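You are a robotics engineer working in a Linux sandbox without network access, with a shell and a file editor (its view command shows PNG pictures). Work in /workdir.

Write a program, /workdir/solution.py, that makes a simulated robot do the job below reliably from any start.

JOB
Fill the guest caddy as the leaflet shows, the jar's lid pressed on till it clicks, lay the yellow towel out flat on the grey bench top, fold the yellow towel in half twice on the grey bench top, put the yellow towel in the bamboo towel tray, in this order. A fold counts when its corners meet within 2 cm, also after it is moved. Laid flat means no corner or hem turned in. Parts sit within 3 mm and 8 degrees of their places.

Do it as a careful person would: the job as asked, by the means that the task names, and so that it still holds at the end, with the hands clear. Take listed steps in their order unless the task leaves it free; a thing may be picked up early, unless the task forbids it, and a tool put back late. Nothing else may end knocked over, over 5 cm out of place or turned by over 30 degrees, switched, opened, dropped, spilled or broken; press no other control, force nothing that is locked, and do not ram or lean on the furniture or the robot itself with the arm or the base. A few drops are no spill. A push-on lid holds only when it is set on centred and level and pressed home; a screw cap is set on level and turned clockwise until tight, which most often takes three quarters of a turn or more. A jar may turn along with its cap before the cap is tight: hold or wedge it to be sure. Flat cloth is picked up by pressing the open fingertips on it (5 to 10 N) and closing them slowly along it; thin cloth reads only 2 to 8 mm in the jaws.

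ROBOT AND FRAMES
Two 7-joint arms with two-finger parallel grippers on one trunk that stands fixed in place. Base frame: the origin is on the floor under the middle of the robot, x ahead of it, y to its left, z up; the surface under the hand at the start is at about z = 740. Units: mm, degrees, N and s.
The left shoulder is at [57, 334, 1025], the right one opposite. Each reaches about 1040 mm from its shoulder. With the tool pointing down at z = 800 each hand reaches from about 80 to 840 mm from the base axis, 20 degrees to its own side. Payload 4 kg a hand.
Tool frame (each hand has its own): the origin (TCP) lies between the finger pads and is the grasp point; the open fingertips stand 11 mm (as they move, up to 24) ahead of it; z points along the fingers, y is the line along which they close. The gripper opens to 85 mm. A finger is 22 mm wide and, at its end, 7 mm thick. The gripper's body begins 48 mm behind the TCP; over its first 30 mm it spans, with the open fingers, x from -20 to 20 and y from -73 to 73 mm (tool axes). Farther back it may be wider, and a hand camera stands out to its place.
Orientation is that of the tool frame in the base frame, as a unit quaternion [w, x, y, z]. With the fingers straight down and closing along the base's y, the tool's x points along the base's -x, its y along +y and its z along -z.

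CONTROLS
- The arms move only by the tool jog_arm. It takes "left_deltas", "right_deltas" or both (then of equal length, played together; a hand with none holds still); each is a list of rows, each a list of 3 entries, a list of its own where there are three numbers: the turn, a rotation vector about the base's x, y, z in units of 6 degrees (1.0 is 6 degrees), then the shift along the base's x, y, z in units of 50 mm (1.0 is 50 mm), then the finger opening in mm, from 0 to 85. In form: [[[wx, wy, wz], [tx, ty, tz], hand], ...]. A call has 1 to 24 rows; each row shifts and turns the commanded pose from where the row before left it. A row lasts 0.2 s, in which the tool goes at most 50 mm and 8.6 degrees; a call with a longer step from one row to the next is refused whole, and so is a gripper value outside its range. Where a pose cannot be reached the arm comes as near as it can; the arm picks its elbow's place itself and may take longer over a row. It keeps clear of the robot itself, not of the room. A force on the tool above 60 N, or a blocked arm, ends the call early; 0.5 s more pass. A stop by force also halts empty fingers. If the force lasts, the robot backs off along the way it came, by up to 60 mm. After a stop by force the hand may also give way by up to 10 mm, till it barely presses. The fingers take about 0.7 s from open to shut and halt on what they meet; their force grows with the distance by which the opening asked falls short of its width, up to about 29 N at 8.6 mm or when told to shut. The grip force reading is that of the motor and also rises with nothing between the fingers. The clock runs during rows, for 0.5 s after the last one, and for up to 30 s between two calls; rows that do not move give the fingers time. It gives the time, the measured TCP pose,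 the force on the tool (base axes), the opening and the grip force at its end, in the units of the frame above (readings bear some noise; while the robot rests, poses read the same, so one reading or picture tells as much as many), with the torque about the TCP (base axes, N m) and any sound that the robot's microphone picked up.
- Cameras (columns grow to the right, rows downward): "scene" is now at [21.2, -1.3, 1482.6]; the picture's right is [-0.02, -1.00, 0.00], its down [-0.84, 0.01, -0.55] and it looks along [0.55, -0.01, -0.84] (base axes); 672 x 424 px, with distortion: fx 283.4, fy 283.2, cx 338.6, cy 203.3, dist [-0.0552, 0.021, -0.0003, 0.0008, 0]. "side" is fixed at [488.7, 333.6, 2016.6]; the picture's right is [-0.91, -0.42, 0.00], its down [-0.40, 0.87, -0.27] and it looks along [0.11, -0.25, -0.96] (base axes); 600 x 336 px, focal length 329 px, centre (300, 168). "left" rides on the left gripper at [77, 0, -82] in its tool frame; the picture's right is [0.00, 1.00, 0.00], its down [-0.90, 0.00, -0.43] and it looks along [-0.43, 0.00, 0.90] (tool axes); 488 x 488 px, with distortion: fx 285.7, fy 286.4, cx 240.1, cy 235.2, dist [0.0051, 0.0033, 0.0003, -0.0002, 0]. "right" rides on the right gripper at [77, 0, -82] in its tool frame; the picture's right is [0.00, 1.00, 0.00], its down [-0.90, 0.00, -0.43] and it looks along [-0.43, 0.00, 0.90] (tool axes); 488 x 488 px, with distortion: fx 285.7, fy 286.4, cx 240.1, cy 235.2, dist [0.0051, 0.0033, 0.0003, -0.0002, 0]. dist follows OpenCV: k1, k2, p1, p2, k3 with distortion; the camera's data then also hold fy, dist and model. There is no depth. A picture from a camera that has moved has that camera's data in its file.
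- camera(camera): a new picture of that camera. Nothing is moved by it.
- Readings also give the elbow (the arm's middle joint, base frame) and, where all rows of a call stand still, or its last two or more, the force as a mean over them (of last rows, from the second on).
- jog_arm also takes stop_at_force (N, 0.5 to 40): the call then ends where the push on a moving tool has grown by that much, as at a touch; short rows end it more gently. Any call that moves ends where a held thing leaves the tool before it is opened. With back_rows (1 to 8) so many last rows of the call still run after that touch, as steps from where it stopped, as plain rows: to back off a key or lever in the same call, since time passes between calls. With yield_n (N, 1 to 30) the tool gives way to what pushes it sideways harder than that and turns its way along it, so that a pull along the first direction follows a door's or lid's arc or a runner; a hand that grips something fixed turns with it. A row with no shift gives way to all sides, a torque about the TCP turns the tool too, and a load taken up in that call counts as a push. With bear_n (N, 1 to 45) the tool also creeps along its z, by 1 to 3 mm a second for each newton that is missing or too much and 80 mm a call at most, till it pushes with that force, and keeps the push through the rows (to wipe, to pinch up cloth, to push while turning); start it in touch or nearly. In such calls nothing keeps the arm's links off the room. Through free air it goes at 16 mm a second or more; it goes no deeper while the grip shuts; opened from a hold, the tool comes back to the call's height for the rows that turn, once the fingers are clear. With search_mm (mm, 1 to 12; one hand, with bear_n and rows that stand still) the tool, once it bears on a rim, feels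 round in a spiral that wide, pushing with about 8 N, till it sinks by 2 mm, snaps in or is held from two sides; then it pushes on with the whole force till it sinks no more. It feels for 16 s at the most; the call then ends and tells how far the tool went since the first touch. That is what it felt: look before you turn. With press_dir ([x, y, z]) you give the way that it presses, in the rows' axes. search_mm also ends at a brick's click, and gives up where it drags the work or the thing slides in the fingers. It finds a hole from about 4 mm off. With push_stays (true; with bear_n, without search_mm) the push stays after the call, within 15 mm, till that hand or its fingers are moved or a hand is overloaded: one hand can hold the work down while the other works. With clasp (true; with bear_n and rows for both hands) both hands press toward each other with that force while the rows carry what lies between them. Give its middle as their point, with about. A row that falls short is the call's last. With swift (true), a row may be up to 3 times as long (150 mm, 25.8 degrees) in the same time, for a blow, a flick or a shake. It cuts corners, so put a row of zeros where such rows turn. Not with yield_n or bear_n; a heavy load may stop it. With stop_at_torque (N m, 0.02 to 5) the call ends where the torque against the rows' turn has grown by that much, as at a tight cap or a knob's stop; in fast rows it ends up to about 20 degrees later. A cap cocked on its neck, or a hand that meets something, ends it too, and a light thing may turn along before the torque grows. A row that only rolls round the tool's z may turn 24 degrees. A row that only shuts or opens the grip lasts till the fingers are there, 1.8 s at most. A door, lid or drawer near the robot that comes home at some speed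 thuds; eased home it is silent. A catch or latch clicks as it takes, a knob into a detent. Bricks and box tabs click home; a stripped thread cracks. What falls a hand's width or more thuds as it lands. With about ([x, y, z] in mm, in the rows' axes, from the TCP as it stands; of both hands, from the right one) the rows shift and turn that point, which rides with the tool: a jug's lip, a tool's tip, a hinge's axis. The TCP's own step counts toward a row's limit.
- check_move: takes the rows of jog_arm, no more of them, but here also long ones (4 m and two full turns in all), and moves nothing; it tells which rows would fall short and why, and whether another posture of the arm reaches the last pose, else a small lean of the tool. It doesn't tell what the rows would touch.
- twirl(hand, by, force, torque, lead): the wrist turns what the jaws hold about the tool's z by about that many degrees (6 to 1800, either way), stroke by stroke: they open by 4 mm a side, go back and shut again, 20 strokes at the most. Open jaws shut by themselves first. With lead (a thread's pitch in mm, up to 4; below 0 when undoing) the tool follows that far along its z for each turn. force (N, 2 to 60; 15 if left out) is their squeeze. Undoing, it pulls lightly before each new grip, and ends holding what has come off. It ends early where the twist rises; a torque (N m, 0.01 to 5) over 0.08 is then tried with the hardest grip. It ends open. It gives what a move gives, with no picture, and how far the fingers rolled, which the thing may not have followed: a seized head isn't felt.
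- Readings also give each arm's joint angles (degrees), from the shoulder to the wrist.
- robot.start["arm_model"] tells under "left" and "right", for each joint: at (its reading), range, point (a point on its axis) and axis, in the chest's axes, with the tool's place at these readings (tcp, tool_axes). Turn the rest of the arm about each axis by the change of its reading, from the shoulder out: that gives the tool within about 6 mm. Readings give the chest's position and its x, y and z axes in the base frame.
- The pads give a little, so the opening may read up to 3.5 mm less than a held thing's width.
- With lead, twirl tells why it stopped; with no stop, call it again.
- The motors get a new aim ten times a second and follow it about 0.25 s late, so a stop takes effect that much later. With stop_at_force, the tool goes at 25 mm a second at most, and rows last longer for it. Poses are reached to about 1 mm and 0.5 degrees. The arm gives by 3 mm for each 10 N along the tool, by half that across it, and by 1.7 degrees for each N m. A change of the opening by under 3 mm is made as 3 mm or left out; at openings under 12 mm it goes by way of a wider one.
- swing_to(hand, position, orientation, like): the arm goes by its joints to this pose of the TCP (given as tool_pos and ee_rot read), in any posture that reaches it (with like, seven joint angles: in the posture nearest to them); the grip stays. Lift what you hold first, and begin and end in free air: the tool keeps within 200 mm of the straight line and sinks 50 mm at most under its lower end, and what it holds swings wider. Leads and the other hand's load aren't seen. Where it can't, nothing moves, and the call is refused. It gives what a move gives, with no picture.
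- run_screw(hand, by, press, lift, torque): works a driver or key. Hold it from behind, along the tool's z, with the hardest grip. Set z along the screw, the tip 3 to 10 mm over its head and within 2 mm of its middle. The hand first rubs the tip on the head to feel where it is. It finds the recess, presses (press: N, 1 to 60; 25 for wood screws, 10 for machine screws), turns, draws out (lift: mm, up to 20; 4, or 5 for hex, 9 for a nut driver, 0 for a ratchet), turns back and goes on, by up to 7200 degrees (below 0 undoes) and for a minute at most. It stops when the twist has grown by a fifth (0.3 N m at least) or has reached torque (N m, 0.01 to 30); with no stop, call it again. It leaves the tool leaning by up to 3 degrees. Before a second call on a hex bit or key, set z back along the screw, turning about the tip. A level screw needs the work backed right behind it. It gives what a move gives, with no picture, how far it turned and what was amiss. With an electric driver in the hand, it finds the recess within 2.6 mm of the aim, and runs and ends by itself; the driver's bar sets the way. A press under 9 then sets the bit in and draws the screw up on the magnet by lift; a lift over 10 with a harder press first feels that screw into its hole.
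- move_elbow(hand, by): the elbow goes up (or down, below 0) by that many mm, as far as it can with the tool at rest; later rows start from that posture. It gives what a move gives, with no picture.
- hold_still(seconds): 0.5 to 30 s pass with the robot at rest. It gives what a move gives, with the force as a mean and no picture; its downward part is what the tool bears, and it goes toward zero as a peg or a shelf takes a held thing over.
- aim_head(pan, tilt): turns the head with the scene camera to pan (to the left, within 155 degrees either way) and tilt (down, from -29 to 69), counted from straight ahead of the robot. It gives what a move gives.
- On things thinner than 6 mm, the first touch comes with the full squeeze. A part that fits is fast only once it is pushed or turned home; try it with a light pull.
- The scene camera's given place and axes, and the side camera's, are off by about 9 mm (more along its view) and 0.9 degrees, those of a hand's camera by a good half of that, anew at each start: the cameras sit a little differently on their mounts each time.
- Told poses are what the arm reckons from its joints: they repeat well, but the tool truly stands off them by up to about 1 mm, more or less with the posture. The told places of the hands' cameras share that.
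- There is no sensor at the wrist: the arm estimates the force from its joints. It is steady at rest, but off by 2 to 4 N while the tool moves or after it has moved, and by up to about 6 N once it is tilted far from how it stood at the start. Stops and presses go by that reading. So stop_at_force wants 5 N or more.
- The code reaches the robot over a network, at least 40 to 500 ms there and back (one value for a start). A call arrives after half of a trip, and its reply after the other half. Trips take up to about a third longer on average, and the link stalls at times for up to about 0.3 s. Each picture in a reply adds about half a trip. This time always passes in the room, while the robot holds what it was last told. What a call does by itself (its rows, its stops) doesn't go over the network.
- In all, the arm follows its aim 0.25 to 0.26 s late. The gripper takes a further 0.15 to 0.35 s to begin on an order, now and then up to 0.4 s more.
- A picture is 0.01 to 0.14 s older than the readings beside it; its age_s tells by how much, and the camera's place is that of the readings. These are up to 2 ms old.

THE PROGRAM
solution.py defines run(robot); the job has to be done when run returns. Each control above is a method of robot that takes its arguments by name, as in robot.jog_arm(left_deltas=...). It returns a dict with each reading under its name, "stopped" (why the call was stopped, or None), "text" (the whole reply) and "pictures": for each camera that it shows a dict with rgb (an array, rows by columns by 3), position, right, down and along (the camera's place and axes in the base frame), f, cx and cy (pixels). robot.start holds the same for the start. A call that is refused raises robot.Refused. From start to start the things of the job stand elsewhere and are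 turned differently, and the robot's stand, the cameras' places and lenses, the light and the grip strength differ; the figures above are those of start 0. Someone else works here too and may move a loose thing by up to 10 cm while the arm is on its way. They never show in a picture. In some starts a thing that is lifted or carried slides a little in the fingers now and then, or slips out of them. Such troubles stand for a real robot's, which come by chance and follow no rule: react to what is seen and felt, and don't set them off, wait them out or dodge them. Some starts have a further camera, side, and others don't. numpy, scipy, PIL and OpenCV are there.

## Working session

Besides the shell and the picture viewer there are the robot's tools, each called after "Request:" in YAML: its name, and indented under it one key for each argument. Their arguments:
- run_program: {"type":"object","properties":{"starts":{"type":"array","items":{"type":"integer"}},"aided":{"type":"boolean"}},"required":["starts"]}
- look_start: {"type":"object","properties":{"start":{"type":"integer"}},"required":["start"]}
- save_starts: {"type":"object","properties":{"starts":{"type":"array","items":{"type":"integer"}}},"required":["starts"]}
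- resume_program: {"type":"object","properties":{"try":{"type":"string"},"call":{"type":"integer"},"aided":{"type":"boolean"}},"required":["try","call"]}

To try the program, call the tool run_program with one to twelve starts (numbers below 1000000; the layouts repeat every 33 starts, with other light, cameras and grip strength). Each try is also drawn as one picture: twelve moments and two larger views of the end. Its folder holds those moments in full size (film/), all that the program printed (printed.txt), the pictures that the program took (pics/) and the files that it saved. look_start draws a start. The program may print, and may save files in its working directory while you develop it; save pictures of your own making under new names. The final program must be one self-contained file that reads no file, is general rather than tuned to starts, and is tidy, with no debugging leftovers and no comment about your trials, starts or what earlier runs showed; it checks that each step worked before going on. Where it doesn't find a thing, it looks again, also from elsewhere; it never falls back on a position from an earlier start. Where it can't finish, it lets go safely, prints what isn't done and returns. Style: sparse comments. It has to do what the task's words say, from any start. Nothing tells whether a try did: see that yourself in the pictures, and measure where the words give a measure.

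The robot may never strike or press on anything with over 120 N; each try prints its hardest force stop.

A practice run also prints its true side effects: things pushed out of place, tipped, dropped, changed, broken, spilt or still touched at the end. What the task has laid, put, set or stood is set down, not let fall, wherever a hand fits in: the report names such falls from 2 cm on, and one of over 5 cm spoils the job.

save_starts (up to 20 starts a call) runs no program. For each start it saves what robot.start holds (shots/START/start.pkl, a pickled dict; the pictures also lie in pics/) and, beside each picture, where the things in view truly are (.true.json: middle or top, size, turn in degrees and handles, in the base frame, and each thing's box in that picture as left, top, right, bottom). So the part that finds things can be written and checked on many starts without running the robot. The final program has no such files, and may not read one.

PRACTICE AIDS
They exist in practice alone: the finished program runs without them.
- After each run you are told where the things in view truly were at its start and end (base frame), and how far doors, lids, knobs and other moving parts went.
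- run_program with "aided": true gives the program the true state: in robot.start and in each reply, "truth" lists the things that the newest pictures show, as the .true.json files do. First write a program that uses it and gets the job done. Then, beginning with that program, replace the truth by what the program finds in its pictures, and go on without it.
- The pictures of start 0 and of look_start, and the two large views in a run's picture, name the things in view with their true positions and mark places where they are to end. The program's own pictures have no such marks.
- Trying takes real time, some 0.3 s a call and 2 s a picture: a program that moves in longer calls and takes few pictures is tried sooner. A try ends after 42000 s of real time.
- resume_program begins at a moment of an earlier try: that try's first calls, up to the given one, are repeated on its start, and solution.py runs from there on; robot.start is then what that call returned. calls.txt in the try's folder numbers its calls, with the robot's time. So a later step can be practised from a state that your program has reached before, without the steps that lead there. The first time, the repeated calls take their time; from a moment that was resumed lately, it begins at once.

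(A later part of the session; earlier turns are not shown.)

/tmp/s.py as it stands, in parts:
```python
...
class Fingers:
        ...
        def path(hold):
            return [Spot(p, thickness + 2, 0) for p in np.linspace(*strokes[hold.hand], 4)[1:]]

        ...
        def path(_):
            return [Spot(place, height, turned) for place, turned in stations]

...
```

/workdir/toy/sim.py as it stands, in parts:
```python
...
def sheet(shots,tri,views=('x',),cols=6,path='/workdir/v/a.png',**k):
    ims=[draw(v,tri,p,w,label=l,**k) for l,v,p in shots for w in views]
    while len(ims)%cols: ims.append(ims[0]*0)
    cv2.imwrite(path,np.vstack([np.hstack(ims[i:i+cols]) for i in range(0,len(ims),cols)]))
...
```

```bash
cd /workdir; cat dev/p35_caddy.py
```

```text
# ---------------------------------------------------------------- filling the caddy

TRAY_FLOOR, CLEAR_HEIGHT = 6.0, 100.0
PITCHES = {0: 0, 12: 0.5, -12: 0.8, 22: 1.5, -22: 2, 32: 3, -32: 3.5, 45: 5, -45: 5.5}

# Where each part belongs in the caddy's frame, and how deep it goes in there.
SEATS = {**{part: (standing(x, 70, 8), 18) for part, x in zip(BOTTLES, (-60, -20, 20, 60))},
         JAR: (standing(-40, 8, 8), 18), TUMBLER: (standing(40, 8, 8), 18), LID: (standing(-40, 8, 47.2), 6.8),
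         DISH: (standing(0, -60, 8), 6), SOAP: (standing(0, -60, 12), 13)}

# The middle of the pads' contact, the line they close along, and how far they may reach below that middle.
Grip = namedtuple("Grip", "point closing width opening room cost")
GRIPS = {**dict.fromkeys(BOTTLES, [Grip((0, 0, 48), 0, 28, 40, 11, 0), Grip((0, 0, 73), 0, 19, 31, 6, 2)]),
         JAR: [Grip((0, 0, 35), 0, 48, 60, 12, 0)], TUMBLER: [Grip((0, 0, 62), 0, 50, 62, 15, 0)],
         LID: [Grip((0, 0, 12.5), 0, 48, 60, 4, 0)],
         DISH: [Grip((0, 28, 12.8), 90, 4, 14, 4.2, 0), Grip((44, 0, 12.8), 0, 4, 14, 4.2, 1.5)],
         SOAP: [Grip((0, 0, 17), 90, 40, 48, 5, 0), Grip((0, 0, 17), 0, 70, 82, 5, 2)]}
Transfer = namedtuple("Transfer", "grip tool goal spin_from spin_to then")


@functools.cache
def gripper_balls(opening):
    """Points (x, y, z, radius) that cover the gripper and its camera."""
    palm, _, *fingers = gripper_blocks(opening, 14)
    points = np.vstack([a + t * (b - a) for part in (palm, *fingers)
                        for a, b in itertools.combinations(part, 2) for t in (0, 0.25, 0.5, 0.75, 1)])
    points = np.unique(points.round(1), axis=0)
    return np.vstack([np.c_[points, np.zeros(len(points))], TOOL_BALLS[TOOL_BALLS[:, 2] < -90]])


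def upright(pose):
    return pose.R[2, 2] > 0.8


def lying(part, z):
    """The pose of a round part on its side, with its middle over the origin."""
    return Pose(vec(-part.size[2] / 2, 0, z + part.size[0]), turn(Y, 90))


def spun(pose, degrees):
    return pose @ standing(0, 0, 0, degrees)


class CaddyWork:
    def __init__(self, rig):
        self.rig, self.hand = rig, rig.left
        self.caddy, self.loose, self.placed, self.last_seen = None, {}, {}, {}
        self.spoilt = {part: [] for part in PARTS}

    @property
    def bench(self):
        return self.rig.bench

    def things(self):
        return {**self.loose, **{part: self.caddy @ pose for part, pose in self.placed.items()}}

    def seat(self, part):
        seat, under = SEATS[part][0], {LID: JAR, SOAP: DISH}.get(part)
        if under in self.placed:
            seat = Pose(vec(self.placed[under].p[:2], seat.p[2]), seat.R)
        return self.caddy @ seat

    def seated(self, part, pose):
        seat = self.seat(part)
        return (norm((pose.p - seat.p)[:2]) < 2.4 and abs(pose.p[2] - seat.p[2]) < 3 and pose.R[2, 2] > 0.997
                and (not part.period or abs(wrap(pose.yaw - seat.yaw, part.period)) < 5))

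    # ---- looking

    def masked(self, view, shape, held=()):
        """The view without the things that may stand in front of a shape."""
        view, eye, things = copy.copy(view), view.camera().p, self.things()
        view.free = view.free.copy()
        for other, pose in [*things.items(), *held]:
            if shape is CADDY or (other is not shape and shape in things and (other, shape) not in ((JAR, LID), (DISH, SOAP))
                                  and norm((pose.p - eye)[:2]) < norm((things[shape].p - eye)[:2])):
                view.hide(pose.apply(other.points), 5)
        return view

    def twins(self, part):
        return [(other, pose) for other, pose in self.things().items() if other is not part and other.hue == part.hue]

    def find_caddy(self):
        for x, y, yaw in ((370, 160, 25), (330, 0, 0), (330, 300, 70)):
            view = self.hand.look_at(self.bench.at(x, y), yaw, 0, 430)
            if self.placed and self.check_caddy(view):
                return
            sighting = search(CADDY, [view], standing(0, 0, self.bench.z))
            report("find", CADDY, sighting)
            if sighting.good:
                self.caddy = sighting.pose.at_height(self.bench.z)
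                return
        raise Trouble("the caddy was not found")

    def calibrate(self):
        """Sets the seats of both hand cameras by the empty caddy."""
        left, right = self.rig.hands
        right.park()
        self.find_caddy()
        self.caddy = calibrate(left, self.caddy, ((-25, 20), (25, -5), (70, 22), (115, 0)))
        left.park()
        calibrate(right, self.caddy, ((20, 20), (65, 32), (100, 12)))
        right.park()

    def survey(self):
        views = [self.hand.look_at(self.bench.at(440, 430, 30), yaw, pitch, 300) for yaw, pitch in ((90, 8), (40, 18))]
        self.rig.resurvey(views)
        for part in sorted(PARTS, key=lambda part: -part.reach):
            sighting = search(part, views, standing(0, 0, self.bench.z + TRAY_FLOOR), taken=self.twins(part))
            report("survey", part, sighting)
            if sighting.merit > 0.6:
                self.loose[part] = sighting.pose

    def sight(self, part, views, centre=None, radius=np.inf):
        """Finds a part that may stand, lie or lean anywhere."""
        def at(height, *region):
            rests = [standing(0, 0, self.bench.z + height), lying(part, self.bench.z + height)][:1 + (part.size[2] > 40)]
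            return [search(part, views, rest, *region, self.twins(part)) for rest in rests]

        sightings = at(0, centre, radius) + at(TRAY_FLOOR, centre, radius)
        if centre is None or norm((centre - self.caddy.p)[:2]) < CADDY.reach + radius:
            for height in {14, 26, SEATS[part][0].p[2]}:
                sightings += at(height, *((self.caddy.p, CADDY.reach) if centre is None else (centre, radius)))
        sightings.sort(key=lambda sighting: -sighting.merit)
        free = best_of(fit(part, sighting.pose, views, [4, 4, 6, 8, 8, 8], (9, 7, 5, 4, 3, 2, 1.5)) for sighting in sightings[:3])
        report("level", part, sightings[0], sightings[0].pose.R[:, 2])
        report("free", part, free, free.pose.R[:, 2])
        return free if free.merit > sightings[0].merit + 0.07 else sightings[0]

    def find_part(self, part):
        """Looks for a part round where it last was, then all over the bench."""
        def look_round(target, manners, distance):
            target = np.clip(vec(target[:2], self.bench.z + 20), self.bench.at(60, -380), self.bench.at(520, 470, 20))
            views = []
            for yaw, pitch in manners:
                with contextlib.suppress(Trouble):
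                    views.append(self.hand.look_at(target, yaw, pitch, distance))
            return views or [self.hand.look()]

        targets = [self.bench.at(*place) for place in ((430, 420), (370, 180), (150, 380), (150, 80), (400, -120))]
        for target in [self.last_seen[part]] * (part in self.last_seen) + targets:
            sighting = self.sight(part, look_round(target, ((80, 8), (20, 8)), 340))
            if sighting.merit > 0.42:
                centre = part.middle(sighting.pose)
                sighting = self.sight(part, look_round(centre, ((-10, 20), (50, 0), (105, 20)), 250), centre, 25)
                if sighting.merit > 0.58:
                    self.loose[part] = sighting.pose
                    return
        raise Trouble(f"the {part.name} was not found")

    def check_caddy(self, view, held=()):
        """Takes up the caddy's place from a picture; false if it is not to be seen there."""
        hidden = self.masked(view, CADDY, held)
        sighting = fit(CADDY, self.caddy, [hidden], [1, 1, 0, 0, 0, 0.7])
        moved = fit(CADDY, self.caddy, [hidden], [8, 8, 0, 0, 0, 4], (14, 10, 7, 5, 3, 2, 1.5))
        report("caddy", CADDY, sighting, sighting.pose.p - self.caddy.p, round(moved.support, 2), moved.pose.p - self.caddy.p)
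        if moved.support > sighting.support + 0.05:
            sighting = moved
        if sighting.support < 0.6:
            before, self.caddy = self.caddy, search(CADDY, [view], standing(0, 0, self.bench.z), self.caddy.p, 150).pose
            sighting = fit(CADDY, self.caddy, [self.masked(view, CADDY, held)])
            self.caddy = before
            report("caddy again", CADDY, sighting)
        if sighting.support < 0.6 or sighting.seen < 0.12:
            return False
        if sighting.seen > 0.36 or sighting.pose.steps_to(self.caddy, 2.5, 1.5) > 1:
            self.caddy = sighting.pose
        return True

    def confirm(self, part):
        """Looks whether a part sits in its place."""
        yaw = np.clip(wrap(self.hand.pose.yaw + 135) + 45, -20, 110)
        for yaw in (yaw, yaw + 70 * np.sign(45.5 - yaw)):
            view = self.hand.look_at(self.caddy.p + 25 * Z, yaw, 8, 250)
            self.placed[part] = self.caddy.inverse() @ self.seat(part)
            if self.check_caddy(view):
                sighting = fit(part, self.seat(part), [self.masked(view, part)], [2, 2, 0, 0, 0, 2 * bool(part.period)], (5, 4, 3, 2, 1.5))
                report("placed", part, sighting, self.caddy.inverse().apply(sighting.pose.p) - SEATS[part][0].p)
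                if sighting.good and self.seated(part, sighting.pose):
                    self.placed[part] = self.placed[part].blend(self.caddy.inverse() @ sighting.pose, 0.5)
                    return
        del self.placed[part]
        raise Trouble(f"the {part.name} is not in its place")

    # ---- planning

    def clearance(self, tool, opening, part, floor):
        balls = gripper_balls(opening)
        points, radii = tool.apply(balls[:, :3]), balls[:, 3]
        gaps = [self.bench.room(points) - 5, points[:, 2] - floor, CADDY.distance(self.caddy, points)]
        gaps += [other.distance(pose, points) for other, pose in self.things().items()
                 if other is not part and norm((pose.p - tool.p)[:2]) < 180]
        gaps = np.min(gaps, axis=0) - radii
        return gaps.min(), gaps[points[:, 2] > points[:, 2].min() + 14].min()

    def lifted(self, tool, pose):
        return tool.shifted(Z * (self.bench.z + CLEAR_HEIGHT + 25 * (not upright(pose)) - pose.p[2]))

    def free_spot(self, part):
        others = [(CADDY, self.caddy), *[thing for thing in self.things().items() if thing[0] is not part]]
        spots = np.array([self.bench.at(x, y) for x in (170, 120) for y in (330, 270, 390)])
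        room = np.min([shape.distance(pose, spots) for shape, pose in others], axis=0)
        return standing(*spots[np.minimum(room, 150).argmax()])

    def choose(self, part):
        """A part that lies is stood up first, or before that laid where it can be."""
        if upright(self.loose[part]):
            transfer = self.plan(part, self.seat(part), PITCHES)
        else:
            spot = self.free_spot(part)
            transfer = (self.plan(part, spot, {45: 0, -45: 0, 58: 1, -58: 1})
                        or self.plan(part, standing(*spot.p[:2], 0, 250) @ lying(part, spot.p[2]), {90: 0, -90: 0, 70: 1, -70: 1, 110: 1, -110: 1}))
        if transfer is None:
            raise Trouble(f"there is no way to take the {part.name}")
        return transfer

    def plan(self, part, goal, pitches):
        """The grip and the turns about the part's axis that best suit both ends of its way."""
        hand, source = self.hand, self.loose[part]
        floor = min(source.p[2], source.apply(part.points)[:, 2].min()) + 1

        def options(pose, tool, grip, floor):
            for spin in range(0, 360, part.period or 15):
                down = spun(pose, spin) @ tool
                wrists = [at.apply([0, 0, -hand.chain.lengths[2]]) for at in (down, self.lifted(down, pose))]
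                span = max(norm(wrist - hand.chain.shoulder) for wrist in wrists)
                room = self.bench.room(wrists[0]) - 46
                if span < 722 and room > 15 and down.R[2, 2] < -0.5:
                    tips, rest = self.clearance(down, grip.opening, part, floor)
                    tight = tips < (-3 if part is SOAP else 0.5) or rest < 2
                    if min(tips, rest) > -4:
                        yield max(0, span - 685) / 10 + max(0, 12 - rest) / 2.5 + max(0, 60 - room) / 15 + 6 * tight, spin, down

        ranked, spoilt = [], self.spoilt[part]
        for grip, side, pitch in itertools.product(GRIPS[part], (90, -90) if part is DISH else (90,), pitches):
            R = facing(grip.closing + side, pitch)
            sine, cosine = sorted(np.abs(R[2, ::2]))
            beyond = (grip.room - 11 * sine) / cosine
            tool = Pose(grip.point + (beyond - tip_ahead(grip.width)) * R[:, 2], R)
            ends = list(options(goal, tool, grip, self.bench.z))
            for a, b in itertools.product(options(source, tool, grip, floor) if ends else (), ends):
                turning = norm(rotvec(b[2].R @ a[2].R.T))
                aside = norm((b[2].apply([60, 0, 0]) - self.caddy.p)[:2]) * upright(source)
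                cost = grip.cost + pitches[pitch] * max(1, 8 / grip.room) + a[0] + b[0] + turning / 120 + aside / 100
                cost += 3 * sum(a[2].steps_to(failed, 12, 25) < 1 for failed in spoilt)
                if turning < 165:
                    ranked.append((cost + norm(rotvec(a[2].R @ hand.pose.R.T)) / 200, grip, tool, a, b))
        best, chosen = np.inf, None
        for tried, (cost, grip, tool, a, b) in enumerate(sorted(ranked, key=lambda entry: entry[0])[:150]):
            if cost >= best or (chosen and tried > 25):
                break
            then = [a[2], self.lifted(a[2], source), self.lifted(b[2], goal), b[2]]
            strain = hand.route(then[1], then)[0]
            if strain < 10 and cost + strain < best:
                best, chosen = cost + strain, Transfer(grip, tool, goal, a[1], b[1], then)
                note = (round(cost, 1), round(strain, 1), grip.point, 'pitch', round(np.degrees(np.arccos(-tool.R[2, 2]))), 'yaw', round(wrap(a[2].yaw + 180)), round(wrap(b[2].yaw + 180)), tried)
        report("plan", part.name, chosen and note)
        return chosen

    # ---- handling

    def holding(self, grip):
        return max(1.5, grip.width - 5) < self.hand.opening < grip.width + 3

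    def rise(self):
        pose = self.hand.pose
        self.hand.move(pose.at_height(max(pose.p[2], self.bench.z + CLEAR_HEIGHT + 35)), may_stop=True, roughly=True)

    def let_go(self, grip):
        self.hand.set_grip(grip.opening)
        self.rise()

    def take(self, part):
        """Grips a part; gives the chosen transfer and the part's pose in the tool frame."""
        hand = self.hand
        for _ in range(3):
            before = self.loose[part]
            middle = self.last_seen[part] = part.middle(before)
            transfer = self.choose(part)
            hand.travel(transfer.then[1], transfer.then, grip=85)
            sighting = search(part, [self.masked(hand.look(), part)], before.shifted(-middle * [1, 1, 0]), middle, 8)
            report("hover", part, sighting, sighting.pose.p - before.p)
            if not sighting.good:
                self.spoilt[part].append(transfer.then[0])
                raise Trouble(f"the {part.name} is not where it was")
            spin = heading(sighting.pose.R.T @ before.R[:, 0])
            self.loose[part] = pose = spun(sighting.pose, spin - wrap(spin, part.period or 1e-6))
            if pose.steps_to(before, 6, 5) < 1:
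                break
        else:
            raise Trouble(f"the {part.name} does not keep its place")
        down = spun(pose, transfer.spin_from) @ transfer.tool
        top = pose.apply(part.points)[:, 2].max() - pose.apply(transfer.grip.point)[2]
        hand.move(down.shifted(Z * max(25, top + 22)), grip=transfer.grip.opening)
        hand.move(down, step=5, stop_at_force=10)
        if self.rig.stopped:
            self.spoilt[part].append(down)
            raise Trouble(f"something is in the way at the {part.name}")
        hand.home_in(down, 0.6, 2)
        hand.set_grip(0)
        report("grip", part.name, hand.opening, (hand.pose.p - down.p))
        if not self.holding(transfer.grip):
            self.spoilt[part].append(down)
            self.let_go(transfer.grip)
            raise Trouble(f"the {part.name} was missed")
        # The pads centre the part between them and leave it where it was along them.
        held, ideal = hand.pose.inverse() @ spun(pose, transfer.spin_from), transfer.tool.inverse()
        return transfer, Pose(vec(held.p[0], ideal.p[1], held.p[2]), ideal.R)

    def gauge(self, part, held, view):
        """How a part really sits in the fingers."""
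        tool = self.hand.pose
        steady = fit(part, tool @ held, [view], [0.6, 0.6, 0.5, 0.15, 0.4, 0.4], axes=tool.R)
        slid = max((fit(part, (tool @ held).shifted(-sunk * Z), [view], [3, 0.7, 5, 0.2, 5, 0.7], (10, 7, 5, 3, 2, 1.5), tool.R)
                    for sunk in (0, 7, 14, 21) if sunk < part.size[2] / 2), key=lambda sighting: sighting.support)
        for name, s in (("gauge", steady), ("gauge wide", slid)):
            report(name, part, s, (tool.inverse() @ s.pose).p - held.p, rotvec((tool.inverse() @ s.pose).R @ held.R.T))
        return tool.inverse() @ (slid if slid.support > steady.support + 0.12 else steady).pose

    def insert(self, part, transfer, held):
        """Carries the held part over its place, looks, and lowers it in."""
        hand, depth = self.hand, SEATS[part][1]
        for _ in range(4):
            seat = spun(self.seat(part), transfer.spin_to)
            hand.move(self.lifted(seat @ held.inverse(), seat), step=30)
            view = hand.look()
            if not self.holding(transfer.grip):
                raise Trouble(f"the {part.name} slipped out")
            held = self.gauge(part, held, view)
            if not self.check_caddy(view, [(part, hand.pose @ held)]):
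                raise Trouble("the caddy is not where it was")
            if norm(self.seat(part).p - seat.p) > 6:
                continue
            home = spun(self.seat(part), transfer.spin_to) @ held.inverse()
            above = home.shifted(Z * (depth + 4))
            hand.move(above, step=20)
            hand.home_in(above, 0.35)
            hand.move(home.shifted(-2 * Z), step=2.5, stop_at_force=6)
            report("insert", part.name, hand.pose.p - home.p, hand.force, bool(self.rig.stopped))
            if 3.5 < hand.pose.p[2] - home.p[2] < depth + 4 and part is not SOAP:
                hand.stay(2, bear_n=8, search_mm=4, **PRESS)
                report("search", part.name, hand.pose.p - home.p, hand.force)
            if hand.pose.p[2] - home.p[2] < max(3.5, depth / 2.5):
                return
            hand.move(self.lifted(hand.pose, seat))
        raise Trouble(f"the {part.name} does not go in")

    def set_down(self, tool, pose):
        self.hand.move(self.lifted(tool, pose), step=25)
        self.hand.move(tool.shifted(18 * Z), step=20)
        self.hand.move(tool.shifted(-6 * Z), step=3, stop_at_force=6)

    def put(self, part):
        """Brings a standing part to its place, or a lying one a step on."""
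        hand = self.hand
        transfer, held = self.take(part)
        source, down = self.loose.pop(part), hand.pose
        try:
            hand.move(self.lifted(down, source), step=25)
            if upright(source):
                self.insert(part, transfer, held)
            else:
                self.set_down(spun(transfer.goal, transfer.spin_to) @ held.inverse(), transfer.goal)
                self.loose[part] = transfer.goal
        except Trouble:
            self.rig.wait(1)
            if self.holding(transfer.grip):
                self.rise()
                self.set_down(down, source)
            raise
        finally:
            self.last_seen[part] = hand.pose.apply([0, 0, 20])
            self.let_go(transfer.grip)

    def press_lid(self):
        """Pushes on the middle of the lid with shut fingers till it clicks."""
        hand, top = self.hand, self.things()[LID].apply(LID.size * Z)
        options = sorted((hand.eased(Pose(top + 24 * Z, facing(yaw))) for yaw in range(-90, 181, 15)),
                         key=lambda pose: norm(rotvec(pose.R @ hand.pose.R.T)))
        down = next((pose for pose in options if hand.route(pose.shifted(70 * Z), [pose])[0] < 6), None)
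        if down is None:
            raise Trouble("there is no way to press the lid")
        hand.travel(down.shifted(70 * Z), [down], grip=0)
        hand.move(down.shifted(8 * Z), step=20)
        hand.home_in(down.shifted(8 * Z), 0.7, 2)
        hand.move(down.shifted(-4 * Z), step=3, stop_at_force=6)
        report("touch", hand.pose.p - down.p, hand.force)
        for force in (20, 33, 45):
            if not self.clicked():
                hand.stay(6, bear_n=force, push_stays=True, **PRESS)
                report("press", force, hand.pose.p - down.p, hand.force, self.rig.sounds)
        if not self.clicked():
            hand.shift(-2.5 * Z, may_stop=True)
            report("press more", hand.pose.p - down.p, hand.force, self.rig.sounds)
        self.rise()
        if not self.clicked():
            del self.placed[LID]
            raise Trouble("the lid did not click")

    def clicked(self):
        return any("snap" in sound or "click" in sound for sound in self.rig.sounds)

    def fit_part(self, part):
        if part not in self.loose:
            self.find_part(part)
        for _ in range(3):
            if part in self.loose and (part is LID and not self.clicked() or not self.seated(part, self.loose[part])):
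                self.put(part)
        self.loose.pop(part, None)
        self.confirm(part)
        if part is LID and not self.clicked():
            self.press_lid()
            self.confirm(part)

    def fill(self):
        def mend():
            self.loose.pop(part, None)
            self.placed.pop(part, None)
            self.rise()
            self.find_caddy()

        persist(self.calibrate, 3)
        self.survey()
        for part in PARTS:
            self.rig.sounds.clear()
            persist(lambda: self.fit_part(part), 5, mend)
```

```bash
cd /workdir; cat > dev/sheet.py <<'E'
import sys,glob,cv2,numpy as np,os
# sheet.py RUN FROM TO [cols] [size]
run,a,b=sys.argv[1],int(sys.argv[2]),int(sys.argv[3]); cols=int(sys.argv[4]) if len(sys.argv)>4 else 5; S=int(sys.argv[5]) if len(sys.argv)>5 else 260
fs=[f for f in sorted(glob.glob(f'/workdir/runs/{run}/pics/*.png')) if a<=int(os.path.basename(f)[:3])<=b]
ims=[]
for f in fs:
    im=cv2.resize(cv2.imread(f),(S,S),interpolation=cv2.INTER_AREA); cv2.putText(im,os.path.basename(f)[:5],(3,14),0,0.5,(0,0,255),1); ims.append(im)
while len(ims)%cols: ims.append(ims[0]*0)
cv2.imwrite('/tmp/sheet.png',np.vstack([np.hstack(ims[i:i+cols]) for i in range(0,len(ims),cols)]))
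E
ls runs/074_start324/pics | grep png | tr '\n' ' '; echo; ls runs/074_start313/pics | grep png | tr '\n' ' '; python3 dev/sheet.py 074_start324 345 440 5 256; cat runs/074_start324/pics/391_right.json
```

```text
000_left.png 000_right.png 000_scene.png 000_side.png 006_left.png 009_left.png 011_left.png 014_left.png 016_left.png 020_right.png 025_right.png 027_right.png 033_left.png 036_left.png 039_left.png 047_left.png 060_left.png 063_left.png 070_left.png 078_left.png 080_left.png 090_left.png 099_left.png 102_left.png 109_left.png 118_left.png 121_left.png 130_left.png 142_left.png 144_left.png 153_left.png 155_left.png 158_left.png 162_left.png 165_left.png 167_left.png 169_left.png 177_left.png 185_left.png 187_left.png 196_left.png 207_left.png 216_left.png 218_left.png 225_left.png 238_left.png 240_left.png 247_left.png 255_left.png 261_right.png 263_right.png 266_right.png 268_right.png 270_right.png 282_right.png 292_left.png 309_right.png 325_right.png 338_right.png 356_right.png 363_left.png 374_right.png 376_right.png 387_right.png 389_right.png 391_right.png 393_right.png 407_right.png 409_right.png 411_right.png 413_right.png 420_right.png 434_right.png 436_right.png 438_right.png 440_right.png 447_right.png 461_right.png 463_right.png 465_right.png 467_right.png 
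000_left.png 000_right.png 000_scene.png 000_side.png 003_left.png 006_left.png 009_left.png 011_left.png 014_left.png 018_right.png 023_right.png 025_right.png 031_left.png 034_left.png 037_left.png 044_left.png 053_left.png 056_left.png 065_left.png 078_left.png 080_left.png 088_left.png 096_left.png 099_left.png 108_left.png 120_left.png 122_left.png 130_left.png 137_left.png 139_left.png 148_left.png 160_left.png 163_left.png 170_left.png 181_left.png 190_left.png 192_left.png 201_left.png 213_left.png 215_left.png 224_left.png 232_left.png 235_right.png 237_right.png 240_right.png 251_left.png 267_right.png 284_right.png 299_right.png 302_right.png 311_right.png 314_right.png 323_right.png 339_left.png 356_right.png 370_right.png 387_left.png 403_right.png 418_right.png 427_left.png 443_right.png 459_right.png 467_right.png 482_right.png 490_left.png 500_right.png 502_right.png 511_right.png 521_right.png 523_right.png {"position": [513.6, -48.1, 1226.9], "right": [0.6384, 0.7607, 0.1171], "down": [0.6885, -0.6325, 0.3549], "along": [0.3441, -0.146, -0.9275], "f": 285.7, "cx": 240.1, "cy": 235.2, "fy": 286.4, "dist": [0.0051, 0.0033, 0.0003, -0.0002, 0], "model": "radial", "age_s": 0.118}
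```

View /tmp/sheet.png

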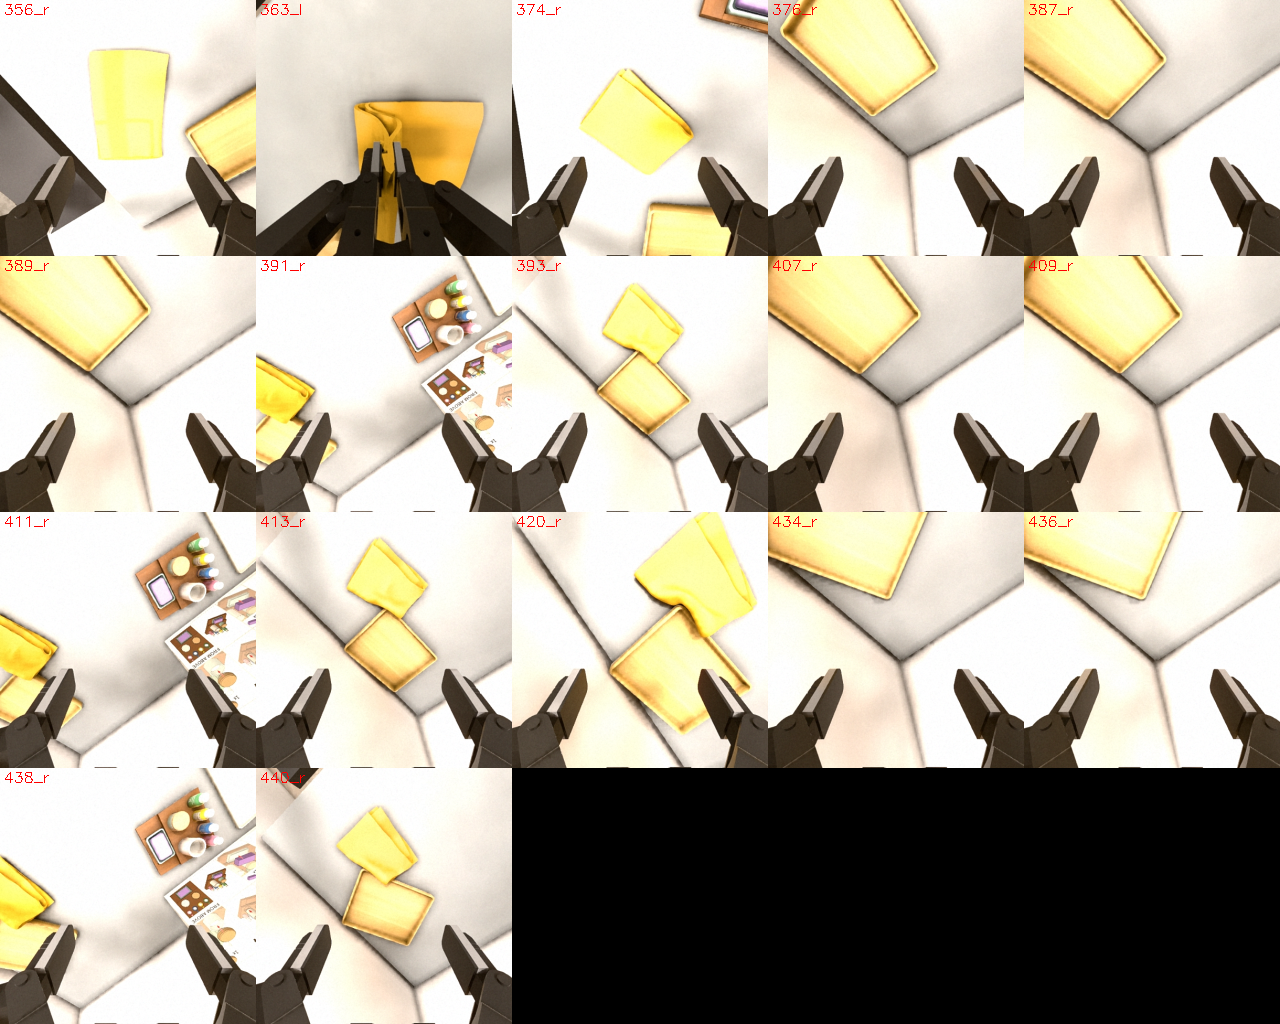

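```bash
cd /workdir; sed -n 18,112p dev/p20_vision.py; cat dev/p30_parts.py | sed -n 28,262p
```

```text
    return parts


class View:
    """A picture and the geometry of its camera."""

    def __init__(self, picture, hand=None):
        self.rgb = picture["rgb"].astype(np.float32)
        self.told = Pose(vec(picture["position"]),
                         orthonormal(np.array([picture["right"], picture["down"], picture["along"]]).T))
        self.focal = vec(picture["f"], picture.get("fy", picture["f"]))
        self.centre = vec(picture["cx"], picture["cy"])
        self.dist = vec(picture.get("dist", np.zeros(5)))
        self.hand = hand
        self.free = np.ones(self.rgb.shape[:2], np.uint8)
        if hand:
            self.tool = hand.pose
            for part in gripper_blocks(hand.opening):
                self.hide(self.tool.apply(part), 14)

    def camera(self, mount=None):
        if self.hand is None:
            return self.told
        mount = self.hand.mount if mount is None else mount
        return self.told @ Pose(mount[:3], turn(mount[3:], 1))

    def project(self, points, mount=None):
        eye = self.camera(mount)
        local = (np.asarray(points, float) - eye.p) @ eye.R
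        x, y = np.moveaxis(np.clip(local[..., :2] / np.maximum(local[..., 2:], 5), -2.5, 2.5), -1, 0)
        k1, k2, p1, p2, _ = self.dist
        r = x * x + y * y
        gain = 1 + k1 * r + k2 * r * r
        bent = [x * gain + 2 * p1 * x * y + p2 * (r + 2 * x * x), y * gain + p1 * (r + 2 * y * y) + 2 * p2 * x * y]
        return np.stack(bent, -1) * self.focal + self.centre

    def hide(self, points, margin=2):
        hull = cv2.convexHull(self.project(points).round().astype(np.int32))
        cv2.fillPoly(self.free, [hull], 0)
        cv2.polylines(self.free, [hull], True, 0, margin)

    def read(self, image, pixels, how=cv2.INTER_LINEAR):
        pixels = np.asarray(pixels, np.float32)
        if not pixels.size:
            return np.zeros(pixels.shape[:-1] + image.shape[2:])
        return cv2.remap(image, pixels.reshape(len(pixels), -1, 2), None, how).reshape(pixels.shape[:-1] + image.shape[2:])

    def shows(self, pixels):
        inside = ((pixels > 3) & (pixels < np.array(self.free.shape[::-1]) - 4)).all(-1)
        return inside & (self.read(self.free, pixels, cv2.INTER_NEAREST) > 0)

    def grey(self, bench):
        """The colour in which this picture shows the bench top."""
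        grid = Grid(bench.front + 30, bench.front + 580, bench.right + 30, bench.left - 30, 10)
        pixels = self.project(grid.points(bench.z))
        colours = self.read(self.rgb, pixels)[self.shows(pixels)]
        dull = colours[(np.ptp(colours, axis=1) < 0.25 * colours.max(1)) & (colours.max(1) > 50)]
        return np.median(dull if len(dull) > 20 else self.rgb.reshape(-1, 3), axis=0) + 1

    def chroma(self):
        """Hue and saturation as a point in the plane, with the bench's grey at its origin."""
        hue, saturation, _ = cv2.split(cv2.cvtColor(cv2.blur(self.rgb, (3, 3)) / self.hand.grey, cv2.COLOR_RGB2HSV))
        return np.dstack(cv2.polarToCart(saturation, hue, angleInDegrees=True))

    def edge_distances(self):
        """For each of 8 directions, how many pixels away the nearest edge runs that way."""
        smooth = cv2.GaussianBlur(self.rgb, (0, 0), 0.8)
        dx, dy = cv2.Sobel(smooth, -1, 1, 0), cv2.Sobel(smooth, -1, 0, 1)
        channel = (dx ** 2 + dy ** 2).argmax(2)[..., None]
        dx, dy = (np.take_along_axis(d, channel, 2)[..., 0] for d in (dx, dy))
        edges = cv2.Canny(dx.astype(np.int16), dy.astype(np.int16), 12, 24, L2gradient=True) > 0
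        direction = np.degrees(np.arctan2(dy, dx)) + 90
        return np.array([cv2.distanceTransform((~edges | (np.abs(wrap(direction - 22.5 * i, 180)) > 24)).astype(np.uint8),
                                               cv2.DIST_L2, 3) for i in range(8)])

    def edge_match(self, pixels, tangents, slack):
        """How well edges run through the pixels, give or take slack times the tangents' length."""
        direction = np.round(np.arctan2(tangents[..., 1], tangents[..., 0]) * 8 / np.pi).astype(int) % 8
        column, row = np.moveaxis(np.clip(pixels + 0.5, 0, np.array(self.free.shape[::-1]) - 1).astype(int), -1, 0)
        tolerance = 1 + 0.7 * slack * np.median(np.linalg.norm(tangents[0], axis=-1))
        return 1 / (1 + (self.edge_distances[direction, row, column] / tolerance) ** 2)

    def trace(self, pose, contour, mount=None):
        """A contour's pixels and normals, and which of them are in sight."""
        pixels = self.project(pose.apply(contour[:, :3]), mount)
        normals = (self.project(pose.apply(contour[:, :3] + contour[:, 3:]), mount) - pixels) @ [[0, -1], [1, 0]]
        return pixels, normals / (np.linalg.norm(normals, axis=1, keepdims=True) + 1e-9), self.shows(pixels[None])[0]

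    def nearest_edges(self, pixels, normals, reach):
        """The strongest edge within reach along each normal, and whether there is one."""
        steps = np.arange(-reach - 0.75, reach + 0.76, 0.25)
        probes = pixels[:, None] + steps[:, None] * normals[:, None]
        profile = sum(self.read(self.rgb, probes + side * normals[:, None, ::-1] * [1, -1], cv2.INTER_CUBIC) for side in (-1, 0, 1))
    lengths = np.linalg.norm(legs, axis=1) + 1e-9
    ends = np.cumsum(lengths)
    marks = np.arange(spacing / 2, ends[-1], spacing)
    leg = np.searchsorted(ends, marks)
    tangents = legs[leg] / lengths[leg, None]
    return np.c_[loop[leg] + tangents * (marks - ends[leg] + lengths[leg])[:, None], tangents]


class Shape:
    """Convex solids (lower ones first), edges on top, and points that show the colour, which may deepen in shade.

    The origin is under its foot."""

    def __init__(self, name, hue, saturation, solids, loops, paint, period=0, outlined=True, deepens=False):
        self.name, self.solids, self.paint, self.period, self.outlined = name, solids, paint, period, outlined
        self.hue, self.saturation, self.deepens = hue, saturation, deepens
        self.points = np.vstack(solids)
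        self.size = self.points.max(0)
        self.reach = np.linalg.norm(self.points[:, :2], axis=1).max()
        self.spacing = max(2.5, self.reach / 22)
        self.edges = np.vstack([np.zeros((0, 6)), *[walk(loop, self.spacing) for loop in loops]])

    def middle(self, pose):
        return pose.apply(self.size * Z / 2)

    def end_for_end(self, pose):
        pivot = pose.apply(Z * self.solids[0][:, 2].max() / 2)
        return standing(*pivot, 180) @ pose.shifted(-pivot)

    def contour(self, pose, view):
        """The points and tangents, in the thing's own frame, at which a picture should show edges."""
        found = [self.edges if (view.camera().p - pose.apply(self.size * Z)) @ pose.R[:, 2] > 0 else self.edges[:0]]
        covers = []
        for solid in self.solids[::-1] if self.outlined else ():
            pixels = view.project(pose.apply(solid)).astype(np.float32)
            hull = cv2.convexHull(pixels, returnPoints=False)[:, 0]
            rim = walk(solid[hull], self.spacing)
            for cover in covers:
                rim = rim[[cv2.pointPolygonTest(cover, tuple(p), True) < -2 for p in view.project(pose.apply(rim[:, :3]))]]
            covers.append(pixels[hull])
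            found.append(rim)
        return np.vstack(found)

    def likeness(self, view):
        along, across = np.moveaxis(view.chroma @ turn(Z, self.hue)[:2, :2], -1, 0)
        if self.deepens:
            along, across = np.minimum(along, self.saturation), across * 0.6 / np.maximum(along / self.saturation, 1)
        return np.exp(-((along - self.saturation) / (0.04 + 0.35 * self.saturation)) ** 2
                      - (across / (0.035 + 0.14 * self.saturation)) ** 2).astype(np.float32)

    def distance(self, pose, points):
        """How far points lie from the boxes or cylinders that enclose the solids."""
        local, nearest = pose.inverse().apply(points), np.inf
        for solid in self.solids:
            low, high = solid.min(0), solid.max(0)
            out = np.maximum(low - local, local - high)
            if not self.period:
                out = np.c_[np.linalg.norm(local[:, :2], axis=1) - high[0], out[:, 2]]
            nearest = np.minimum(nearest, np.linalg.norm(np.maximum(out, 0), axis=1) + np.minimum(out.max(1), 0))
        return nearest


def bottle(colour, hue, saturation, deepens=False):
    return Shape(f"{colour} bottle", hue, saturation, [lathe((14.1, 1), (14.1, 58.5), (9.6, 67)), lathe((9.6, 67), (9.6, 79.7))],
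                 [ring(9.6, 79.7)], np.vstack([ring(12.5, 61, count=8), ring(11, 54, count=4)]), deepens=deepens)


def cup(name, hue, saturation, radius, wall, height):
    return Shape(name, hue, saturation, [lathe((radius, 1), (radius, height))], [ring(radius, height), ring(radius - wall, height)],
                 np.vstack([ring(radius - wall / 2, height, count=10), ring(radius - wall, height - 8, count=6)]))


BOTTLES = [bottle("green", 113, 0.4, True), bottle("yellow", 48, 0.77), bottle("blue", 212, 0.55, True), bottle("pink", 349, 0.36)]
JAR = cup("jar", 155, 0.12, 24.1, 3.6, 46.3)
TUMBLER = cup("tumbler", 31, 0.1, 25, 3.3, 78.5)
LID = Shape("lid", 32, 0.4, [lathe((23.9, 6.8), (23.9, 15.3), (22.5, 17))], [], np.vstack([ring(19, 17, count=10), ring(8, 17, count=4)]))
DISH = Shape("soap dish", 155, 0.12, [np.vstack([frame(45.8, 29.8, 7, 2), frame(46, 30, 7, 16.6)])], [frame(42, 26, 2, 17)],
             np.vstack([walk(frame(43, 27, 4, 17), 18)[:, :3]]), 180)
SOAP = Shape("soap", 275, 0.3, [cushion(35.3, 20.4, 24, 6)], [], block((-29, -10, 10, 29), (-14, 0, 14), (23,)), 180)
PARTS = [*BOTTLES, JAR, TUMBLER, LID, DISH, SOAP]

CADDY = Shape("caddy", 26.5, 0.6, [block((-85, 85), (-100, 100), (0, 14)), block((-85, 85), (-28, 100), (14, 26))],
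              [frame(85, 64, 0.1, 26, 36), np.array([[-85, -28, 14], [-85, -100, 14], [85, -100, 14], [85, -28, 14.0]]),
               frame(47, 31, 0.1, 14, -60), ring(24.6, 26, -40, 8), ring(25.6, 26, 40, 8),
               *[ring(radius, 26, x, y) for x in (-60, -20, 20, 60) for radius, y in ((14.6, 70), (4.5, 92.5))]],
              np.vstack([block((-75, -25, 25, 75), (-90, -65, -40), (14,)), block((-77, 0, 77), (-15, 15, 45), (26,)),
                         block((-78, -40, 0, 40, 78), (90,), (26,))]), 360, outlined=False)
FULL_CADDY = Shape("filled caddy", 0, 0, [block((-85, 85), (-100, 100), (0, 38)), block((-75, 75), (-18, 86), (38, 88))], [], None, 360)
BAMBOO = Shape("towel tray", 36, 0.47, [np.vstack([frame(130 - inset, 105 - inset, 13 - inset, z) for inset, z in ((1, 1), (0, 4), (0, 24.5), (1, 27), (3.5, 28))])],
               [frame(123.3, 98.3, 6, 26)], block((-118, -60, 0, 60, 118), (-92, -30, 30, 92), (20,)), 180)

UPRIGHT = np.array([5, 5, 0, 0, 0, 5.0])


class Sighting(namedtuple("Sighting", "pose support colour seen")):
    """A pose, with the shares of its edges that were found, of its colour, and of it that was in sight."""

    @property
    def merit(self):
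        return self.support * min(1, self.colour / 0.25) * min(1, self.seen / 0.4)

    @property
    def good(self):
        return self.merit > 0.52


def best_of(sightings):
    return max(sightings, key=lambda sighting: sighting.merit)


def solve(residuals, guess, weight):
    """Robust least squares for unknowns that each have a spread of 1 about 0."""
    for _ in range(4):
        error = residuals(guess)
        J = np.column_stack([(residuals(guess + 1e-3 * e) - error) / 1e-3 for e in np.eye(len(guess))])
        trust = weight / (1 + (error / max(0.5, 1.5 * np.median(np.abs(error)))) ** 2)
        guess = guess - np.linalg.solve(J.T * trust @ J + np.eye(len(guess)), J.T @ (trust * error) + guess)
    return guess


def fit(shape, pose, views, spread=UPRIGHT, reaches=(3, 2, 1.5), axes=np.eye(3), mount_spread=()):
    """Draws a pose onto the edges in the pictures; with mount_spread the camera's seat on the hand is fitted too."""
    spread = vec(spread, mount_spread)
    first_mount = views[0].hand.mount

    def state(unknowns):
        change = unknowns * spread
        mount = first_mount + change[6:] if len(mount_spread) else None
        middle = shape.middle(pose)
        R = turn(axes @ change[3:6], 1)
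        return Pose(middle + axes @ change[:3] + R @ (pose.p - middle), R @ pose.R), mount

    def residuals(unknowns):
        now, mount = state(unknowns)
        return np.concatenate([((view.project(now.apply(points), mount) - pixels) * normals).sum(1)
                               for view, points, pixels, normals in matches])

    unknowns = np.zeros(len(spread))
    for reach in reaches:
        now, mount = state(unknowns)
        matches, shown, total = [], 0, 0
        for view in views:
            contour = shape.contour(now, view)
            pixels, normals, visible = view.trace(now, contour, mount)
            pixels, found = view.nearest_edges(pixels, normals, reach)
            matches.append((view, *(column[found & visible] for column in (contour[:, :3], pixels, normals))))
            shown, total = shown + visible.sum(), total + len(visible)
        if sum(len(match[1]) for match in matches) < 12:
            return Sighting(pose, 0, 0, 0)
        unknowns = solve(residuals, unknowns, 1.0)
    now, mount = state(unknowns)
    if mount is not None:
        views[0].hand.mount = mount
    colours = np.concatenate([view.read(shape.likeness(view), pixels)[view.shows(pixels)] for view in views
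                              for pixels in [view.project(now.apply(shape.paint))[None]]])
    return Sighting(now, (np.abs(residuals(unknowns)) < 0.9).sum() / shown, colours.sum() / max(len(colours), 2), shown / total)


def search(shape, views, rest, centre=None, radius=np.inf, taken=()):
    """The best sighting of a thing that lies like the pose rest, but for its place and yaw, and not where others are."""
    bench = views[0].hand.rig.bench
    period = shape.period if abs(rest.R[2, 2]) > 0.9 else 360
    likeness = [shape.likeness(view) for view in views]
    arm = np.linalg.norm(rest.apply(shape.points)[:, :2], axis=1).max()

    def place(candidates, points):
        x, y, yaw = candidates.T[:, :, None].astype(np.float32)
        cos, sin = np.cos(yaw), np.sin(yaw)
        return np.stack([x + cos * points[:, 0] - sin * points[:, 1], y + sin * points[:, 0] + cos * points[:, 1],
                         np.broadcast_to(points[:, 2], (len(x), len(points)))], -1)

    def pose_of(candidate):
        return standing(*candidate[:2], 0, np.degrees(candidate[2])) @ rest

    def score(candidates, contours, step):
        paint = place(candidates, rest.apply(shape.paint))
        sums = np.zeros((4, len(candidates)))
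        for view, like, contour in zip(views, likeness, contours):
            pixels = view.project(paint)
            shown = view.shows(pixels)
            sums[:2] += (view.read(like, pixels) * shown).sum(1), shown.sum(1) + 1
            if len(contour):
                ends = rest.apply(np.vstack([contour[:, :3], contour[:, :3] + contour[:, 3:]]))
                pixels, ahead = np.split(view.project(place(candidates, ends)), 2, axis=1)
                shown = view.shows(pixels)
                sums[2:] += (view.edge_match(pixels, ahead - pixels, step) * shown).sum(1), shown.sum(1) + 0.15 * len(contour)
        return np.sqrt(sums[0] / sums[1]) * (0.2 + sums[2] / np.maximum(sums[3], 1))

    coarse = max(4.0, arm / 9)
    grid = Grid(bench.front, bench.front + 575, bench.right, bench.left, coarse)
    cells = grid.points(rest.apply(shape.paint)[:, 2].mean())
    tint = sum(view.read(cv2.blur(like, (9, 9)), pixels) * view.shows(pixels)
               for view, like in zip(views, likeness) for pixels in [view.project(cells)])
    tinted = cv2.dilate(np.uint8((tint > 0.3) | (radius < 30)), np.ones((7, 7) if arm < 60 else (1, 1))) > 0
    if centre is not None:
        tinted &= np.linalg.norm(cells[..., :2] - centre[:2], axis=2) < radius + coarse
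    for other, pose in taken:
        tinted &= other.distance(pose, grid.points(other.middle(pose)[2]).reshape(-1, 3)).reshape(grid.shape) > 10
    yaws = np.arange(0, np.radians(period) + 1e-6, 1.3 * coarse / arm)
    candidates = np.array([(*cell[:2], yaw) for cell in cells[tinted] for yaw in yaws]).reshape(-1, 3)
    if not len(candidates):
        return Sighting(rest, 0, 0, 0)
    sparse = shape.edges[::len(shape.edges) // 50 + 1] if rest.R[2, 2] > 0.9 else shape.edges[:0]
    scores = np.concatenate([score(candidates[i:i + 5000], [sparse] * len(views), coarse) for i in range(0, len(candidates), 5000)])
    moves = block((-1, 0, 1), (-1, 0, 1), (-1 / arm, 0, 1 / arm) if period else (0,))
    results = []
    for _ in range(6):
        best, step = candidates[scores.argmax()], coarse
        scores[(np.linalg.norm(candidates[:, :2] - best[:2], axis=1) < 2.1 * coarse)
               & (np.abs(wrap(candidates[:, 2] - best[2], np.radians(period or 360))) * arm < 2.8 * coarse)] = -1
        contours = [shape.contour(pose_of(best), view) for view in views]
        while step > 0.6:
            near = score(best + step * moves, contours, step)
            best, step = best + step * moves[near.argmax()], step * 0.7
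        results.append((near.max(), best))
    # Before the camera's seat is known, a thing may seem a little higher or lower than it is.
    spread = [5, 5, 0 if views[0].hand.mount.any() else 6, 0, 0, 5 * (period > 0)]
    starts = [(rank, pose_of(best)) for rank, best in sorted(results, key=lambda result: -result[0])[:3]]
    if abs(rest.R[2, 2]) < 0.9:
        starts += [(rank, shape.end_for_end(pose)) for rank, pose in starts]
    fits = [(rank, fit(shape, pose, views, spread, (5, 3, 2, 1.5))) for rank, pose in starts]
    return max(fits, key=lambda entry: entry[0] * entry[1].merit)[1]


def calibrate(hand, caddy, manners):
    """Fits the camera's seat on a hand to pictures of the caddy from several sides; gives the caddy's pose."""
    views = [hand.look_at(caddy.p, yaw, pitch, 275) for yaw, pitch in manners]
    first = search(CADDY, views[1:2], standing(0, 0, caddy.p[2])).pose.at_height(caddy.p[2])
    sighting = fit(CADDY, first, views, [8, 8, 0, 0, 0, 3], (12, 9, 9, 7, 5, 4, 3, 2, 1.5), mount_spread=[3.5, 3.5, 7, 0.6, 0.6, 0.6])
    report("calibration", CADDY, sighting, hand.mount)
    if sighting.support < 0.72:
        hand.mount = np.zeros(6)
        raise Trouble("the caddy does not keep its place from picture to picture")
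    return sighting.pose
```

```bash
cd /workdir; python3 dev/sheet.py 074_start324 255 345 5 256; ls dev | tr '\n' ' '
```

```text
base0.py build.sh c.sh cal0.npy cal1.npy dev_common.py ends.py exp.py fake15.py fake3.py fake30.py fake40.py fake42.py fake8.py final.py flatpics.py folds.py four.py g.sh geo0.py kin0.py last.py lay.py lg.sh locate.py m1.py m2.py m3.py m4.py mock.py mockall.sh modes.py mont.py none.py off.py old2_p50.py old3_p50.py old4_p50.py old4_p55.py old5_p10.py old5_p50.py old5_p55.py old6_p30.py old6_p35.py old6_p55.py old7_p55.py old8_p40.py old8_p50.py old8_p55.py old9_p55.py old_p50.py opens.py ov.py p10_core.py p20_vision.py p25_bench.py p30_parts.py p35_caddy.py p40_outline.py p50_cloth.py p55_towel.py p90_main.py pick.py prof.py queue.txt s.sh sheet.py strip.py t1.py t10.py t11.py t12.py t13.py t14.py t15.py t2.py t20.py t21.py t22.py t23.py t24.py t25.py t3.py t4.py t5.py t6.py t7.py t8.py t9.py tl.py x1.py x10.py x11.py x12.py x13.py x14.py x15.py x16.py x17.py x18.py x19.py x2.py x20.py x21.py x22.py x23.py x24.py x25.py x3.py x30.py x4.py x40.py x41.py x42.py x43.py x44.py x45.py x46.py x47.py x48.py x49.py x5.py x50.py x6.py x7.py x8.py x9.py xl.py xlib.py 
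```

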